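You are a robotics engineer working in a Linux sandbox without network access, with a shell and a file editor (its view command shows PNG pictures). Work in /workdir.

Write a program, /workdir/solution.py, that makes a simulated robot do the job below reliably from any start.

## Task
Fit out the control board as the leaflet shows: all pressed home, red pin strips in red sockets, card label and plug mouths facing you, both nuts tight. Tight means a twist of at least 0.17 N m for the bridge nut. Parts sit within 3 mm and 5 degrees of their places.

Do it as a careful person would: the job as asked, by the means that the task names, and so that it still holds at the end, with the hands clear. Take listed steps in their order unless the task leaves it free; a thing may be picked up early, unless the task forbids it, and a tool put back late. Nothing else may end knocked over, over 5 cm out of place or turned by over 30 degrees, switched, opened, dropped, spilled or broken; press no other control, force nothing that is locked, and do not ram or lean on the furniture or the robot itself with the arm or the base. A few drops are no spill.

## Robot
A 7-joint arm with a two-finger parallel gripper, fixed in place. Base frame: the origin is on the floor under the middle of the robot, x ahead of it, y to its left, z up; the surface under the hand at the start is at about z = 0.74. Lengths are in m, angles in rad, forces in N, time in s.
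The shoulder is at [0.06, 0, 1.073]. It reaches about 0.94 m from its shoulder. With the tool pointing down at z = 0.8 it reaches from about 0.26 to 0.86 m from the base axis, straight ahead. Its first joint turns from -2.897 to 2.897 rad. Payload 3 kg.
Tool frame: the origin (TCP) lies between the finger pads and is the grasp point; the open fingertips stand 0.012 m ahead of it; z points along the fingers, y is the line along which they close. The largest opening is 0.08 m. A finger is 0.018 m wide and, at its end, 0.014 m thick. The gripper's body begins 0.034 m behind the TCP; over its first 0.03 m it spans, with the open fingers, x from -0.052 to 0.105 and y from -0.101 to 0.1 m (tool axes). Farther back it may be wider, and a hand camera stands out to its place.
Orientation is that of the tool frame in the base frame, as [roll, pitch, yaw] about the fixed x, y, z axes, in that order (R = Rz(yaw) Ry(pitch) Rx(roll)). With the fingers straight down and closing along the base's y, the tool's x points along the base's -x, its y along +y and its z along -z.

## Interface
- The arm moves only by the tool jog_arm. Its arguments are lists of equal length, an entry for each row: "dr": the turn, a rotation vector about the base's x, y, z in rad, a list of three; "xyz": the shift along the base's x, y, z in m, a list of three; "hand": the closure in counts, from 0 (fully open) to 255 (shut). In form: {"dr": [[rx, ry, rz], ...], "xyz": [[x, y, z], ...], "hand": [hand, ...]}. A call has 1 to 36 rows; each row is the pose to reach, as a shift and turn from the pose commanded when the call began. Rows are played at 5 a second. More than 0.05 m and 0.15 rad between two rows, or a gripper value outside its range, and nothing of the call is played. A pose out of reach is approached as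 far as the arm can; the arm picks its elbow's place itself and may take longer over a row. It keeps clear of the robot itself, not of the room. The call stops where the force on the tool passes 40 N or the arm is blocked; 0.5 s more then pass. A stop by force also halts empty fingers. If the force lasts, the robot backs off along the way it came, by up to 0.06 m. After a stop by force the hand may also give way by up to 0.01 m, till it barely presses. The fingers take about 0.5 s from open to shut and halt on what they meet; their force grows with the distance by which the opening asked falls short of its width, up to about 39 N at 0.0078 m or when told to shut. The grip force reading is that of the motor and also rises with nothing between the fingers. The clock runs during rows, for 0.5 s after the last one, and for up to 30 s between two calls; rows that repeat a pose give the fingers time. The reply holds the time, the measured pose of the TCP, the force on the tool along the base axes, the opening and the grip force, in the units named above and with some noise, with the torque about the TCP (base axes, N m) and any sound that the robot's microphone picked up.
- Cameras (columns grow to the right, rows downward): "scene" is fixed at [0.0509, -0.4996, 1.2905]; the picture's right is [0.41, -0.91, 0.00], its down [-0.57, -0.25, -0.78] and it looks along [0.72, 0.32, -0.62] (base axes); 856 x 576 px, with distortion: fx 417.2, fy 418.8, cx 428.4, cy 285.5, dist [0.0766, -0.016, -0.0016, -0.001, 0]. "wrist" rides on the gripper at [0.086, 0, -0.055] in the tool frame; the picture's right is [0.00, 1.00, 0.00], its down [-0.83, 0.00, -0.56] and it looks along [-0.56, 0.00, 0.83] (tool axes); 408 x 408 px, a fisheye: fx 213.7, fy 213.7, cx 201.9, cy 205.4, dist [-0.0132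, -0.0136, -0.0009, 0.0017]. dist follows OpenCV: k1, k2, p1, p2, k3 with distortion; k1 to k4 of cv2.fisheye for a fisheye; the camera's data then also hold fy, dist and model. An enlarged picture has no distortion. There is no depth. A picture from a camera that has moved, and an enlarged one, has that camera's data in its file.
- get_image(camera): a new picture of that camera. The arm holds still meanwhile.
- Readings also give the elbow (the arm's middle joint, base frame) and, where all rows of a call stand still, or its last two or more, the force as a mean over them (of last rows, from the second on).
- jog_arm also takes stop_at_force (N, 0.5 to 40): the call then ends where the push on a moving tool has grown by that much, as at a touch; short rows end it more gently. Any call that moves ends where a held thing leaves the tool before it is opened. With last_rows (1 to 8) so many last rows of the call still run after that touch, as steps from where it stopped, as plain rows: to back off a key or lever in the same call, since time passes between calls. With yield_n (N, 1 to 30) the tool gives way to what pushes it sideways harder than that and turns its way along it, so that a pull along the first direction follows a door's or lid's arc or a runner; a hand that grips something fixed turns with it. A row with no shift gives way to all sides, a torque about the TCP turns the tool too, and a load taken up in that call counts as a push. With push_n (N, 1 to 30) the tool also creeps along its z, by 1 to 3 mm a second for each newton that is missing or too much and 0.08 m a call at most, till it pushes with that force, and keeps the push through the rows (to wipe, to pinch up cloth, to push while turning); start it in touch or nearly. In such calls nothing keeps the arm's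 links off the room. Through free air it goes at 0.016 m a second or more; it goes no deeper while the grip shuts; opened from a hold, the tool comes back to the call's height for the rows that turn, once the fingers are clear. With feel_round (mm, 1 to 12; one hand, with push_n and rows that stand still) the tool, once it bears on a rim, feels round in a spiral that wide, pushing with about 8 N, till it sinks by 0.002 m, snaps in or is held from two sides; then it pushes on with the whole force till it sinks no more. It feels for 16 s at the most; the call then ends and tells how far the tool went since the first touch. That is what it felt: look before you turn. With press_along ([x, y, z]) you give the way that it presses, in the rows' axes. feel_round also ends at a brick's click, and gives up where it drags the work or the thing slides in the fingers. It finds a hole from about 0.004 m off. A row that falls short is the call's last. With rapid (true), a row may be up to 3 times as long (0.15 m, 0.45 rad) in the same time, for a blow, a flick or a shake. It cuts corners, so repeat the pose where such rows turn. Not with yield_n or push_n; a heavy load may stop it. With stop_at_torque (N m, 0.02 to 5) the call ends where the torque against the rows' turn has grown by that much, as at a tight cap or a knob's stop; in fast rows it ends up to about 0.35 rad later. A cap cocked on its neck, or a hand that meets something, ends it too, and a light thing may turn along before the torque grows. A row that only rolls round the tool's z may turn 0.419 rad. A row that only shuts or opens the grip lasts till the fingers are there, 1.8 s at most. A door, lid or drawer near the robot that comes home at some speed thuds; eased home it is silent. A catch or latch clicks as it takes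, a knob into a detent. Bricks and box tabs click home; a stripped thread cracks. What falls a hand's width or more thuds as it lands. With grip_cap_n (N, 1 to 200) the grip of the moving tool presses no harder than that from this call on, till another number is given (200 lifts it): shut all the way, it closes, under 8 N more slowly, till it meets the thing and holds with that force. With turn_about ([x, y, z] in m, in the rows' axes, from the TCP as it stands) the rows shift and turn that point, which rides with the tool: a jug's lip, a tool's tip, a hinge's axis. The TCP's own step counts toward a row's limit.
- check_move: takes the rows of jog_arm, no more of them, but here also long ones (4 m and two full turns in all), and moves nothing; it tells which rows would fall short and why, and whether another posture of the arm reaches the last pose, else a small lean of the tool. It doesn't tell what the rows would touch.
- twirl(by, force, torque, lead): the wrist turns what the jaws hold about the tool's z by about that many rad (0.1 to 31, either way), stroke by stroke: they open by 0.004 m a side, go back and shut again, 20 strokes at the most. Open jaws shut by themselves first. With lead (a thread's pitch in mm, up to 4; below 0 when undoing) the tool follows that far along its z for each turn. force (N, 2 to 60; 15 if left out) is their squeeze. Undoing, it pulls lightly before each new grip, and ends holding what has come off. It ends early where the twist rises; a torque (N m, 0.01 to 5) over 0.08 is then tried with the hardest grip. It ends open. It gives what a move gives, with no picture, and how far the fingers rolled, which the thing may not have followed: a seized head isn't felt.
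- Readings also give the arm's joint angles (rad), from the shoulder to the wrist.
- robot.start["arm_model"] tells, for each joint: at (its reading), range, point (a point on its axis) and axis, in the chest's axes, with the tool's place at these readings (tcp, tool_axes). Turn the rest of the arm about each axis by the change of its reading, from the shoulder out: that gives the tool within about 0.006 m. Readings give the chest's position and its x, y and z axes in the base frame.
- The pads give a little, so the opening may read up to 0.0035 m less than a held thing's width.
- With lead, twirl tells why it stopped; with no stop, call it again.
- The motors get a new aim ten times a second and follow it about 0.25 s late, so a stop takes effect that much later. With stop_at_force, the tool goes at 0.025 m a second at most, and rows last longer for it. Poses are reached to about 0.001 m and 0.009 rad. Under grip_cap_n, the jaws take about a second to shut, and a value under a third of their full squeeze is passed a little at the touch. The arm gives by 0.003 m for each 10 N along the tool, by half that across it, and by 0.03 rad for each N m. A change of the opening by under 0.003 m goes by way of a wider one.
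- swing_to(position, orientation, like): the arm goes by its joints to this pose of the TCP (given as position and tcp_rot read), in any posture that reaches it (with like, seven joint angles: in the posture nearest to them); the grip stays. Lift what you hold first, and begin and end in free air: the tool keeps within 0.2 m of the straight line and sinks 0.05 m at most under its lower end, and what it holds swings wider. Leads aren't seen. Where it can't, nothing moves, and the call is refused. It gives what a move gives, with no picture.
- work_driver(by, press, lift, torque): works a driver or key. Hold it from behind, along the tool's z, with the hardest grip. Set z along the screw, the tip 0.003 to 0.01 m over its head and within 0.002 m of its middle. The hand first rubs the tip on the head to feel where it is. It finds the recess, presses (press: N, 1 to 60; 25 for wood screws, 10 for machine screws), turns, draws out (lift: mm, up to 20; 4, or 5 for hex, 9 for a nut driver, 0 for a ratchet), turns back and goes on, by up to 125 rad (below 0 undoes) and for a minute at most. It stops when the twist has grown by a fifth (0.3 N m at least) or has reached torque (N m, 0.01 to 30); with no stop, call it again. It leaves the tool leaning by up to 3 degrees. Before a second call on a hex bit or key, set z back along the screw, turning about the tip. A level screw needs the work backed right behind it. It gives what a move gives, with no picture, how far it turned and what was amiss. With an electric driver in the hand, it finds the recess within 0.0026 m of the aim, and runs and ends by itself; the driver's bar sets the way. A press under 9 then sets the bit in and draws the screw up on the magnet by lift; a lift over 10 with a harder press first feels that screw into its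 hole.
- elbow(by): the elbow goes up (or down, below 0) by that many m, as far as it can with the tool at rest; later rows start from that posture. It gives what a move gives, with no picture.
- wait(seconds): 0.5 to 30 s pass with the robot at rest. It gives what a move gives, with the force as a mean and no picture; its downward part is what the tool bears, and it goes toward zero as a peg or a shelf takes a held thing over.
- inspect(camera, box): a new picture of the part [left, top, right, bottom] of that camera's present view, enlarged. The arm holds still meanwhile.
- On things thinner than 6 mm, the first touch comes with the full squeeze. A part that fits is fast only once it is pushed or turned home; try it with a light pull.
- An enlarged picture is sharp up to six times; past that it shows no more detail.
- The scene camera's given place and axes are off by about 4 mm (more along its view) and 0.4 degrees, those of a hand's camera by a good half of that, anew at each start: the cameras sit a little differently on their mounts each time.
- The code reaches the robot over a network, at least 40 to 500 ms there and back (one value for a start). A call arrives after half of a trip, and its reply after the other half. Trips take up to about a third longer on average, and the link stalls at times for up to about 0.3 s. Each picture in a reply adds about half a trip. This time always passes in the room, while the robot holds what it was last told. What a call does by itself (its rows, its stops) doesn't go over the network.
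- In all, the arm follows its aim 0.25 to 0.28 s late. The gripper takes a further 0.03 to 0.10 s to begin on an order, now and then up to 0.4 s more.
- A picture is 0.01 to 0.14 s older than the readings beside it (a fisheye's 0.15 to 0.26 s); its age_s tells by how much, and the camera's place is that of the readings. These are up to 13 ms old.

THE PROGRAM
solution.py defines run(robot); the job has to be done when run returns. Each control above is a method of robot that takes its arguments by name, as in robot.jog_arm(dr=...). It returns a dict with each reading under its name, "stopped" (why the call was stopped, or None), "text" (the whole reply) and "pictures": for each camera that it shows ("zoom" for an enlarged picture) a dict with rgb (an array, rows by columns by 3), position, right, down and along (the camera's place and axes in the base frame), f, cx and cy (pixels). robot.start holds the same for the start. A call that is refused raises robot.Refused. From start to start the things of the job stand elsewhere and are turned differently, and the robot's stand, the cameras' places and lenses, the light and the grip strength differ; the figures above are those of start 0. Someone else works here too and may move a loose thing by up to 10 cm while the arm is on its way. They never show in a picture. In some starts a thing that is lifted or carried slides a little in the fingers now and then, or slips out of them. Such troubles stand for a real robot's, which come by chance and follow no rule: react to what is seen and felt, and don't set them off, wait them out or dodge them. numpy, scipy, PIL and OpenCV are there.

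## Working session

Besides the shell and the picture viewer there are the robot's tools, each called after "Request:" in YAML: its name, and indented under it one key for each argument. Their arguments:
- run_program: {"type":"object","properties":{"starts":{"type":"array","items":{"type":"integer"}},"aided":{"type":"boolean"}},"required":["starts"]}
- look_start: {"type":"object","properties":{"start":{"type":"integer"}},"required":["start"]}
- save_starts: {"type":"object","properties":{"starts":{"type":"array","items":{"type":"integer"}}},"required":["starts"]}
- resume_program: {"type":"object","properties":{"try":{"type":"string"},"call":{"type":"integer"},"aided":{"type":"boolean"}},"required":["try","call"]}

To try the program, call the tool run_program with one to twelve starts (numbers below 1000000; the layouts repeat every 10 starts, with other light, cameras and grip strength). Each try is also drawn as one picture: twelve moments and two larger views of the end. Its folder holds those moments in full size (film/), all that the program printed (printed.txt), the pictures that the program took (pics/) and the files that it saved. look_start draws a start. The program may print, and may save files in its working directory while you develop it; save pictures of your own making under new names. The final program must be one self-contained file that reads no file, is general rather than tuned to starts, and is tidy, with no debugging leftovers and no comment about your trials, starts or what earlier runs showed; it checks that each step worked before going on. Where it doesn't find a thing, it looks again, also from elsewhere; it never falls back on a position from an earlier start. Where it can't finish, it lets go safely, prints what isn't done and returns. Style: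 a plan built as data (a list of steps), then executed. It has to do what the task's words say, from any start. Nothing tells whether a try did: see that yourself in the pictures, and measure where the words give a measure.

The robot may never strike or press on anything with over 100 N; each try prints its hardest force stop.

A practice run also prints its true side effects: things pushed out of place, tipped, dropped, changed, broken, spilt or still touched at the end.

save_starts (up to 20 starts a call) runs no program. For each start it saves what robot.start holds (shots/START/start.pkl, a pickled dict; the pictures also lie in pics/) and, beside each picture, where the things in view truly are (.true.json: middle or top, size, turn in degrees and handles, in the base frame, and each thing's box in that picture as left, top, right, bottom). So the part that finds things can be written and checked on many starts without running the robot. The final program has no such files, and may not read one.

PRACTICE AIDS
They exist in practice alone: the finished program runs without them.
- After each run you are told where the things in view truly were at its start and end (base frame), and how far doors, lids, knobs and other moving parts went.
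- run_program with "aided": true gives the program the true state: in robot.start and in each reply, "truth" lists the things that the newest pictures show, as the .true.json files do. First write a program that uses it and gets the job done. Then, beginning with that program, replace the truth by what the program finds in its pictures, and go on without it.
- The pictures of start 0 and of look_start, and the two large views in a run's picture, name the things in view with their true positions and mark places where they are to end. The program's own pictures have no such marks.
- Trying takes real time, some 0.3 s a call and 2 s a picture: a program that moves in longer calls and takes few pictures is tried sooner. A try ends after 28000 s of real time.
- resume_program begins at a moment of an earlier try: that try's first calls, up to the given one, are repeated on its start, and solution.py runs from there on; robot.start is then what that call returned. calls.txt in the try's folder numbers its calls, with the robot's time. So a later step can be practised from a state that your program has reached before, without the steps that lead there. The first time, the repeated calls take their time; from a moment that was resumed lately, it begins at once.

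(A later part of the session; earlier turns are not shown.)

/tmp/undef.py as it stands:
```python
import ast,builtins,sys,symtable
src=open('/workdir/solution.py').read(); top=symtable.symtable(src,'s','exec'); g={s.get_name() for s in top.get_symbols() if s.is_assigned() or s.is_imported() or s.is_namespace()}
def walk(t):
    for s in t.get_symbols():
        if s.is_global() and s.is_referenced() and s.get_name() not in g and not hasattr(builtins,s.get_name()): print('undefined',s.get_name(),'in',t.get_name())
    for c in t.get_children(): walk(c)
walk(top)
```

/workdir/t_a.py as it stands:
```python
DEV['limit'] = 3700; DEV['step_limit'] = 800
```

```bash
cd /workdir; cat mock.py; cat mk.sh; wc -l src/*
```

```text
"""flow smoke test of solution.py (dev build) with a kinematic stand-in for the robot; vision is stubbed to agree"""
import sys, os, pickle, numpy as np, importlib.util, traceback
folder = '/workdir/runs/' + (sys.argv[1] if len(sys.argv) > 1 else '030_start28'); P_FAULT = float(sys.argv[2]) if len(sys.argv) > 2 else 0
d = '/tmp/mock_start' + folder.split('start')[-1]; os.system('rm -rf %s; mkdir -p %s' % (d, d)); os.chdir(d)
spec = importlib.util.spec_from_file_location('S', '/workdir/solution.py'); S = importlib.util.module_from_spec(spec); sys.modules['S'] = S; spec.loader.exec_module(S)
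rng = np.random.default_rng(int(sys.argv[3]) if len(sys.argv) > 3 else 0)
start = pickle.load(open('/workdir/shots/0/start.pkl', 'rb'))
class Robot:
    class Refused(Exception): pass
    def __init__(s):
        s.start = start; s.chain = S.Chain(start); s.q = np.array(start['joint angles']); s.clock = 0; s.open = .08; s.tw = 0
        s.T = S.pose(S.Rotation.from_euler('xyz', start['tcp_rot']).as_matrix(), start['position'])
    def reply(s, **k):
        return {'position': s.T[:3, 3].tolist(), 'tcp_rot': S.Rotation.from_matrix(s.T[:3, :3]).as_euler('xyz').tolist(), 'joint angles': s.q.tolist(), 'opening': s.open,
                'ft_force': [0, 0, 0], 'moment': [0, 0, 0], 'clock': s.clock, 'stopped': None, 'text': '', **k}
    def jog_arm(s, xyz, dr, hand, **o):
        assert 1 <= len(xyz) <= 36
        steps = np.diff([[0] * 3] + xyz, axis=0); assert S.norm(steps).max() <= 0.05, steps
        s.clock += len(xyz) / 5 + 1; T0 = s.T; fn = [f.name for f in traceback.extract_stack()]; H = JOB[0].handler
        for p, r in list(zip(xyz, dr))[::-1][::4][::-1]:
            s.T = S.pose(S.rotmat(r) @ T0[:3, :3], T0[:3, 3] + p); s.q = s.chain.solve(s.T, s.q)[0]
        s.open = .08 * (1 - hand[-1] / 255)
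        if H.arm.load or 'take' in fn and 'come_over' not in fn: s.open = max(s.open, H.taken.pinch.width)
        if rng.random() < P_FAULT and 'feel_level' not in fn:
            if H.arm.load and rng.random() < .5: s.open = 0; return s.reply(stopped='the held thing left the tool')
            return s.reply(stopped='force')
        if 'stop_at_force' in o and fn[-4:-2].count('press_top') + ('press_top' in fn and 'come_down_on' not in fn): s.T[2, 3] += .004; return s.reply(stopped='as much as was asked')
        if 'push_n' in o and 'slip_in' in fn and o['push_n'] == 4: s.T[2, 3] -= {'nut': .01, 'fan bridge': .019}.get(H.arm.load.kind.name, .008)
        return s.reply(heard='snap') if o.get('push_n', 0) >= 18 and rng.random() > 10 * P_FAULT else s.reply()
    def swing_to(s, position, orientation, like):
        s.T = S.pose(S.Rotation.from_euler('xyz', orientation).as_matrix(), position); s.q = np.array(like); return s.reply()
    def twirl(s, **k):
        s.tw += 1; s.open = .036; s.clock += 60; return s.reply(stopped='the twist at the wrist rose to the torque asked for' if s.tw % 3 == 0 else None)
    def inspect(s, camera, box):
        F = s.T @ JOB[0].arm.camera.mount; s.clock += 1
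        return s.reply(pictures={'zoom': dict(rgb=np.zeros((64, 64, 3), np.uint8), position=F[:3, 3], right=F[:3, 0], down=F[:3, 1], along=F[:3, 2], f=100, cx=32, cy=32)})
    def wait(s, seconds): return s.reply()
JOB = []; init = S.Job.__init__
def _init(self, robot): init(self, robot); JOB.append(self)
S.Job.__init__ = _init
S.fit = lambda shape, T, *a, **k: T
S._match = lambda shape, T, views, *a: S.Match(T, 500, .9, .9, 200, len(views))
def restock(W):
    H = JOB[0].handler; L = JOB[0].lookout; m = MOVE[0]; k = m.thing.kind
    if k not in L.missing(): return
    T = m.goal if m.way != 'socket' or JOB[0].begun and rng.random() < .5 else m.thing.T
    if m.way == 'table': T = S.resting(k, S.settled(k, T), np.r_[S.apply(T, k.shape.middle)[:2], W.level if k is not S.CARD else T[2, 3] - .001])
    W.loose.append(S.Thing(k, S.pose(S.settled(k, T), T[:3, 3]), True))
MOVE = [None]; nm = S.Planner.next_move
def next_move(self, *a): MOVE[0] = nm(self, *a); return MOVE[0]
S.Planner.next_move = next_move
survey = S.Lookout.survey
def stub(self, *a):
    if not self.world.fixtures: S.preload(JOB[0], folder)
    else: restock(self.world)
S.Lookout.sweep = lambda self: ([], [])
S.Lookout.refit_fixtures = lambda self, *a: stub(self)
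S.Lookout.still_there = lambda *a: True
S.find_bridge = lambda *a: None
S.Lookout.take_stock = lambda self, places: (self.look_at(places), restock(self.world))
S.DEV['limit'] = S.DEV['step_limit'] = 1e9
S.run(Robot())
#!/bin/bash
cd /workdir && cat src/[0-9]*.py dev.py hooks.py "$@" > solution.py && python -c "import solution" && echo built
   272 src/10_geometry.py
   181 src/20_models.py
   422 src/30_view.py
   177 src/40_survey.py
   166 src/45_world.py
   255 src/50_arm.py
   264 src/55_look.py
   340 src/60_plan.py
   242 src/70_hands.py
   156 src/90_job.py
  2475 total
```

```bash
cd /workdir; sed -i 's/^S.Lookout.sweep = lambda self: (\[\], \[\])/S.Lookout.sweep = lambda self: ([], [])\nS.colour_cast = lambda views: np.zeros(2)/' mock.py; ./mk.sh t_a.py; python /tmp/undef.py; time python mock.py 2>&1 | tail -30
```

```text
built
The board is fitted out.
196 MB 2227 s 104 cpu 148 pics
real	2m14.657s
user	1m41.501s
sys	0m2.617s
```

```bash
cd /workdir; cat src/90_job.py src/70_hands.py
```

```text
# ---------------------------------------------------------------- the job

@dataclass(eq=False)
class Step:
    """A kind of part and its place on the board, in mm: the height of the socket's mouth, and of the part's tips once home."""
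    kind: Kind
    x: float
    y: float
    mouth: float
    home: float


PLAN = [
    *[Step(BLUE_DRIVER, x, DRIVER_ROW, 20.6, 14.4) for x in (-75, -45, -15, 15)],
    *[Step(GOLD_DRIVER, x, DRIVER_ROW, 20.6, 14.4) for x in (45, 75)],
    *[Step(kind, x, FUSE_ROW, 20.9, 14.6) for kind, x in zip(FUSES, COLUMNS)],
    *[Step(PLUG, x, PLUG_ROW, 20.9, 12.9) for x in COLUMNS],
    Step(STICK, 94, -46, 19.3, 13.2),
    Step(CARD, 88, -2, 23.9, 11.8),
    Step(RADIO, 55, -42, 20.5, 14.3),
    Step(RELAY, 16, -44, 21, 13.3),
    Step(BRIDGE, 0, DRIVER_ROW, STUD, SHOULDER),
    *[Step(NUT, POST * side, DRIVER_ROW, STUD, 46.8) for side in SIDES],
]
MOVES_PER_STEP = 16


def sits_at(thing, seat):
    """Whether a loose thing stands in or on its socket, the right way round."""
    square = degrees_apart(thing.T, seat) < 12 if thing.kind.handed else alike(thing.kind, thing.T, seat, 12)
    return square and norm((thing.T - seat)[:2, 3]) < 2 * MM and thing.T[2, 3] - seat[2, 3] < 7 * MM


class Job:
    def __init__(self, robot):
        self.world = World()
        self.arm = Arm(robot, self.world)
        self.lookout, self.handler = Lookout(self.arm), Handler(self.arm)
        self.planner = Planner(self.world, self.arm.chain)
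        self.stale = True       # whether the table needs looking over
        self.hints = []         # points where the part of the present step may have been left
        self.begun = False      # whether it has been brought to its socket and not yet been made fast

    def seat(self, step):
        return self.world.fixtures[BOARD].T @ pose(p=np.array([step.x, step.y, step.home]) * MM)

    def carry_out(self, step):
        """Work at a step till it is done; says whether it is."""
        self.hints, self.begun = [], False
        for _ in range(MOVES_PER_STEP):
            try:
                if self.advance(step):
                    return True
            except Trouble as trouble:
                print(f"{step.kind.name}: {trouble}")
                self.stale = True
                self.handler.clear_hand()
        return False

    def candidates(self, step):
        """The loose things that will do for a step, with their poses and the board's made sure of."""
        world = self.world
        if self.stale or not any(thing.kind is step.kind for thing in world.loose):
            self.lookout.survey(self.hints)
            self.stale = False
        things = [thing for thing in world.loose if thing.kind is step.kind]
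        if not things:
            raise Trouble("not in sight")
        for thing in [world.fixtures[BOARD], *things]:
            if not thing.exact:
                self.lookout.examine(thing)
        return things

    def advance(self, step):
        """Make one move toward a step's end; says whether that is reached."""
        things, seat = self.candidates(step), self.seat(step)
        seated = [thing for thing in things if sits_at(thing, seat)]
        if seated and (self.begun or step.kind is NUT):
            self.begun = False
            self.world.loose.remove(seated[0])
            self.finish(Thing(step.kind, min(seat, reversed_pose(seat), key=lambda T: degrees_apart(T, seated[0].T)), True))
            return True
        move = self.planner.next_move(things, seat)
        if move is None:
            raise Trouble("no way to take hold of it")
        if move.way != "socket":
            self.rearrange(move)
            return False
        self.handler.take(move)
        self.hints, self.begun = [apply(seat, step.kind.shape.middle)], True
        self.insert(move.goal, (step.mouth - step.home) * MM)
        self.finish(Thing(step.kind, move.goal, True))
        return True

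    def rearrange(self, move):
        """Bring a thing to where it can be taken better, and see how it has come to lie."""
        handler, kind = self.handler, move.thing.kind
        if move.way == "drag":
            handler.drag(move)
        elif move.way == "holder":
            depth = self.world.holders(kind)[0][1]
            handler.take(move)
            handler.slip_in(move.goal, depth, depth / 2)
            handler.release()
        else:
            handler.take(move)
            handler.set_down(move.goal)
        if kind is BRIDGE:
            self.world.loose.append(Thing(kind, pose(settled(kind, move.goal), move.goal[:3, 3])))
        else:
            self.lookout.take_stock([Place(apply(move.goal, kind.shape.middle))])

    def insert(self, seat, depth):
        handler, board = self.handler, self.world.fixtures[BOARD]
        if self.arm.load.kind is NUT:
            handler.slip_in(seat, depth, 3 * MM, board)
        elif self.arm.load.kind is BRIDGE:
            handler.slip_in(seat, depth, depth - 3 * MM, board)
            handler.release()
        else:
            handler.press_home(seat, depth)

    def finish(self, thing):
        """Make fast a thing that sits in its place, and see that it is so."""
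        self.world.fitted.append(thing)
        try:
            if not self.made_fast(thing):
                raise Trouble("it doesn't sit right")
        except Trouble:
            self.world.fitted.remove(thing)
            raise

    def made_fast(self, thing):
        handler, lookout = self.handler, self.lookout
        if thing.kind is NUT:
            self.world.fixtures[BOARD].exact = False
            handler.tighten(thing)
            lookout.examine(self.world.fixtures[BOARD])
        if thing.kind in (NUT, BRIDGE):
            return lookout.sits_right(thing)
        for _ in range(3):
            home = handler.press_top(thing)
            if home and lookout.sits_right(thing):
                return True
        return home and "snap" in self.arm.sounds


def run(robot):
    job = Job(robot)
    for number, step in enumerate(PLAN):
        if not job.carry_out(step):
            print("Not done:", ", ".join(step.kind.name for step in PLAN[number:]))
            return
    print("The board is fitted out.")


# ---------------------------------------------------------------- handling things

APPROACH, HOVER = 30 * MM, 12 * MM
LIGHT, FIRM = 4, 18     # N
NUT_TORQUE = 0.25       # N m
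FEELERS = np.array([(0, 0, 0), (0, 1, 0), (0, -1, 0), (1, 0, 0), (-1, 0, 0), (0, 2, 0), (0, -2, 0), (2, 0, 0), (-2, 0, 0)]) * 0.9 * MM
IN_HAND = np.array([1e-6, 1e-6, 1e-6, 2e-7, 1e-7, 0.005])
SPIRALS = [0, 2, 3, 4]


class Handler:
    """Takes things, sets them down and presses them in, checking each part of that."""

    def __init__(self, arm):
        self.arm, self.world = arm, arm.world
        self.taken = None   # the move that brought the load into the hand

    def tool_for(self, T):
        """The tool's pose that gives the load a pose."""
        return T @ inverse(self.arm.load.T)

    def carried(self):
        return Thing(self.arm.load.kind, self.arm.T @ self.arm.load.T)

    def come_over(self, move):
        """Stand above a thing and see that it is still there; gives the small correction to its place."""
        arm, thing, shape = self.arm, move.thing, move.thing.kind.shape
        arm.asked = move.opening
        arm.travel(shifted(move.start @ move.pinch.G, APPROACH * UP))
        screens = self.world.screens(thing.middle, thing)
        view = arm.close_view(thing.middle, min(shape.radius + 10 * MM, 0.06))
        T = fit(shape, thing.T, thing.views + [view], FINE, UPRIGHT, screens=screens)
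        seen = match(shape, T, [view], screens)
        self.world.loose.remove(thing)
        if seen.length > 40 and seen.edges < 0.45 or norm(apply(T, shape.middle) - thing.middle) > 1.5 * MM:
            raise Trouble(f"the {thing.kind.name} isn't where it was")
        return apply(T, shape.middle) - thing.middle

    def descend(self, goal, slack):
        """Go straight down to a pose, feeling for anything in the way higher than slack above it."""
        arm = self.arm
        stopped = arm.jog(arm.plumb(goal), stop_at_force=LIGHT)
        if stopped and arm.T[2, 3] - goal[2, 3] > slack:
            raise Trouble(f"something is in the hand's way: {stopped}")

    def weight(self, rows=4):
        self.arm.rest(rows)
        return -self.arm.force[2]

    def check_grip(self):
        width = self.taken.pinch.width
        if not max(0.6 * width - 1.5 * MM, 0.7 * MM) < self.arm.opening < width + 2 * MM:
            raise Trouble(f"the grip on the {self.taken.thing.kind.name} failed")

    def take(self, move):
        arm, kind, G = self.arm, move.thing.kind, move.pinch.G
        start, self.taken = shifted(move.start, self.come_over(move)), move
        empty = self.weight()
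        self.descend(start @ G, 2.5 * MM)
        arm.open_to(0)
        try:
            self.check_grip()
        except Trouble:
            arm.open_to(move.opening)
            raise
        off = inverse(arm.T) @ start @ G
        arm.load = Thing(kind, pose(turn("y", np.degrees(rotvec(off[:3, :3])[1])), off[:3, 3] * [1, 0, 1]) @ inverse(G))
        arm.play(arm.plumb(shifted(arm.aim, HOVER * UP)) + [shifted(arm.aim, HOVER * UP)] * 2)
        if kind is not BRIDGE and -arm.force[2] > empty + 1 and self.weight(8) > empty + 1:
            self.work_loose(empty)
            raise Trouble("it was stuck")
        arm.rise(APPROACH - HOVER)
        self.check_grip()

    def work_loose(self, empty):
        arm = self.arm
        arm.jog(arm.plumb(shifted(arm.aim, -HOVER * UP)), stop_at_force=LIGHT)
        self.release()

    def drag(self, move):
        arm = self.arm
        tool = shifted(move.start, self.come_over(move)) @ move.pinch.G
        self.descend(shifted(tool, MM * UP), 2.5 * MM)
        arm.push(LIGHT, 8)
        arm.play(straight(arm.aim, shifted(arm.aim, (move.goal - move.start)[:3, 3]), 2.5 * MM), push_n=LIGHT)
        arm.push(1, 6)
        arm.rise(APPROACH)

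    def release(self):
        self.arm.open_to(self.taken.pinch.width + 2 * RELEASE)
        self.arm.load = None
        self.arm.rise(APPROACH)

    def set_down(self, goal):
        arm = self.arm
        arm.travel(shifted(self.tool_for(goal), APPROACH * UP))
        self.check_grip()
        self.descend(shifted(self.tool_for(goal), 1.5 * MM * UP), 12 * MM)
        arm.push(2, 8)
        self.release()

    def check_load(self, view):
        """Follow a thing that has slid in the fingers."""
        arm, load = self.arm, self.carried()
        shape, closing = load.kind.shape, arm.T[:3, 1]
        axes = np.c_[np.cross(closing, UP), closing, UP]
        T = fit(shape, load.T, [view], np.r_[ROUGH, FINE], IN_HAND, axes)
        if match(shape, T, [view]).edges < 0.45:
            raise Trouble(f"the {load.kind.name} doesn't sit right in the fingers")
        if abs(T[2, 3] - load.T[2, 3]) > 1.5 * MM:
            arm.load.T = inverse(arm.T) @ T

    def check_fixture(self, fixture, view):
        """See that a board or tray has stayed in place; gives the little that it is off."""
        load, shape = self.carried(), fixture.kind.shape
        screens = self.world.screens(load.middle, fixture) + [(load.T, *load.kind.shape.core)]
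        T = fit(shape, fixture.T, [view], np.r_[ROUGH[3:], FINE], ON_TABLE * [1, 1, 1e-5, 1, 1, 1], screens=screens)
        if match(shape, T, [view], screens).edges < 0.55 or norm((T - fixture.T)[:3, 3]) > 1.5 * MM:
            fixture.exact = False
            raise Trouble(f"the {fixture.kind.name} isn't where it was")
        return (T - fixture.T)[:3, 3]

    def hover(self, mouth, fixture=None):
        """Bring the load over an opening and look at both; gives the load's pose at the mouth."""
        arm = self.arm
        arm.travel(self.tool_for(shifted(mouth, HOVER * UP)))
        self.check_grip()
        view = arm.close_view(self.carried().middle - 0.5 * HOVER * UP, min(arm.load.kind.shape.radius + 16 * MM, 0.06))
        self.check_load(view)
        return shifted(mouth, self.check_fixture(fixture, view)) if fixture else mouth

    def slip_in(self, seat, depth, enough, fixture=None):
        """Feel the load into a roomy opening whose mouth is depth above its seat, till it has sunk far enough."""
        arm, mouth = self.arm, self.hover(shifted(seat, depth * UP), fixture)
        for feeler in FEELERS:
            self.descend(self.tool_for(shifted(mouth, mouth[:3, :3] @ feeler * [1, 1, 0] + 1.5 * MM * UP)), 6 * MM)
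            arm.push(LIGHT, 8 + int(enough / MM))
            if mouth[2, 3] - self.carried().T[2, 3] > enough:
                arm.push(2, 6, yield_n=1)
                return
            arm.push(1, 4)
            arm.rise(3 * MM)
        raise Trouble(f"the {arm.load.kind.name} doesn't go in")

    def is_fast(self):
        """Whether the load withstands a light pull; if not, it has come up a little."""
        arm = self.arm
        return bool(arm.jog(arm.plumb(shifted(arm.aim, 9 * MM * UP), 1.5 * MM), stop_at_force=2.5))

    def press_home(self, seat, depth):
        """Press the load into its socket, and let go once it has snapped in or sticks in the right place."""
        arm = self.arm
        for spiral in SPIRALS:
            mouth = self.hover(shifted(seat, depth * UP), self.world.fixtures[BOARD])
            arm.sounds = ""
            self.descend(self.tool_for(shifted(mouth, 1.5 * MM * UP)), 6 * MM)
            if spiral:
                arm.jog([arm.aim] * 10, push_n=FIRM, press_along=[0, 0, -1], feel_round=spiral)
            else:
                arm.push(6, 6, yield_n=1)
                arm.push(FIRM, 14, yield_n=1)
            arm.push(2, 8, yield_n=1)
            if "snap" in arm.sounds or norm((self.carried().T - mouth)[:2, 3]) < 1.8 * MM and self.is_fast():
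                return self.release()
            arm.rise(HOVER)
        raise Trouble(f"the {arm.load.kind.name} doesn't go in")

    def come_down_on(self, point, yaw, opening):
        """Bring the empty hand straight above a point, with a yaw or its reverse; gives its pose at the point."""
        arm, heights = self.arm, self.world.heights()
        tools = sorted((pose(downward(yaw + flip), point) for flip in (0, 180)), key=lambda T: degrees_apart(T, arm.T))
        above = shifted(tools[0], APPROACH * UP)
        arm.asked = opening
        if norm((above - arm.T)[:2, 3]) < 0.03 and degrees_apart(above, arm.T) < 26:
            arm.play(straight(arm.aim, above, 8 * MM))
            return tools[0]
        tool = next((T for T in tools if heights.gap(apply(T, BODY_POINTS), heights.wide) > 0 and arm.chain.reaches(T, heights)), tools[0])
        arm.travel(shifted(tool, APPROACH * UP))
        return tool

    def press_top(self, thing):
        """Press on a thing in its socket with the shut fingertips, so that it sits square; says whether it is home."""
        arm = self.arm
        top = apply(thing.T, [0, 0, thing.kind.shape.corners[:, 2].max()]) + FINGERTIP * UP
        tool = self.come_down_on(top, heading(thing.T[:3, 0]), 0)
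        arm.play(arm.plumb(shifted(tool, 10 * MM * UP), 5 * MM)[:-2])
        if arm.jog(arm.plumb(shifted(tool, -4 * MM * UP), 1.3 * MM), stop_at_force=LIGHT):
            arm.push(6, 4, yield_n=1)
            arm.push(FIRM, 10, yield_n=1)
            arm.push(2, 6, yield_n=1)
        excess = arm.T[2, 3] - top[2]
        arm.rise(APPROACH)
        return abs(excess) < 1.8 * MM

    def tighten(self, nut):
        """Run a nut that sits on its stud down to its seat, till the twist rises."""
        arm, grip = self.arm, apply(nut.T, [0, 0, 16.5 * MM])
        if not arm.load:
            self.descend(self.come_down_on(grip, heading(grip), 36 * MM), 2.5 * MM)
        for _ in range(7):
            stopped = arm.heed(arm.robot.twirl(by=25, force=15, torque=NUT_TORQUE, lead=1))
            arm.asked, arm.load = arm.opening, None
            if "torque asked" in str(stopped):
                return arm.rise(APPROACH)
            if arm.opening < 25 * MM or norm((arm.T[:3, 3] - grip)[:2]) > 8 * MM:
                break
            self.descend(pose(downward(yaw_of(arm.T)), (*arm.T[:2, 3], grip[2])), 2.5 * MM)
        raise Trouble("it doesn't come tight")

    def put_back(self):
        """Stand the load in the holder that it came from."""
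        self.slip_in(self.taken.start, 6 * MM, 3 * MM)
        self.release()

    def set_aside(self):
        move = self.taken
        place = spare_place(self.world, self.arm.chain, move.thing, move.start, inverse(self.arm.load.T), move.opening)
        self.set_down(move.start if place is None else place)

    def lower(self):
        """Let go of the load where it first touches something below."""
        arm = self.arm
        arm.jog(arm.plumb(shifted(arm.aim, (self.world.level - arm.T[2, 3]) * UP)), stop_at_force=LIGHT)
        self.release()

    def clear_hand(self):
        """Leave the load in the safest place that can be had, and lift the hand clear."""
        arm = self.arm
        arm.jog([arm.aim] * 3)
        if arm.load and arm.opening > 0.5 * MM and not self.is_fast():
            held = arm.load.kind.holders and self.taken.thing.tilt < 45
            for way in [self.put_back] * bool(held) + [self.set_aside, self.lower]:
                with suppress(Trouble):
                    if arm.load and arm.opening > 0.5 * MM:
                        arm.rise(HOVER)
                        way()
        if arm.load:
            arm.asked, arm.load = min(self.taken.pinch.width + 2 * RELEASE, WIDEST), None
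            arm.jog([arm.aim] * 3)
        arm.jog(arm.plumb(shifted(arm.aim, APPROACH * UP), 4 * MM))
```

```bash
cd /workdir; (timeout 500 python mock.py 030_start27 0.01 1 2>&1 | tail -30) & (timeout 500 python mock.py 030_start24 0.01 2 2>&1 | tail -30); wait
```

```text
blue driver: force
yellow fuse: force
plug: force
fan bridge: force
The board is fitted out.
201 MB 2310 s 120 cpu 146 pics
blue driver: force
blue driver: the held thing left the tool
blue driver: force
plug: force
memory card: force
The board is fitted out.
217 MB 2365 s 152 cpu 147 pics
```

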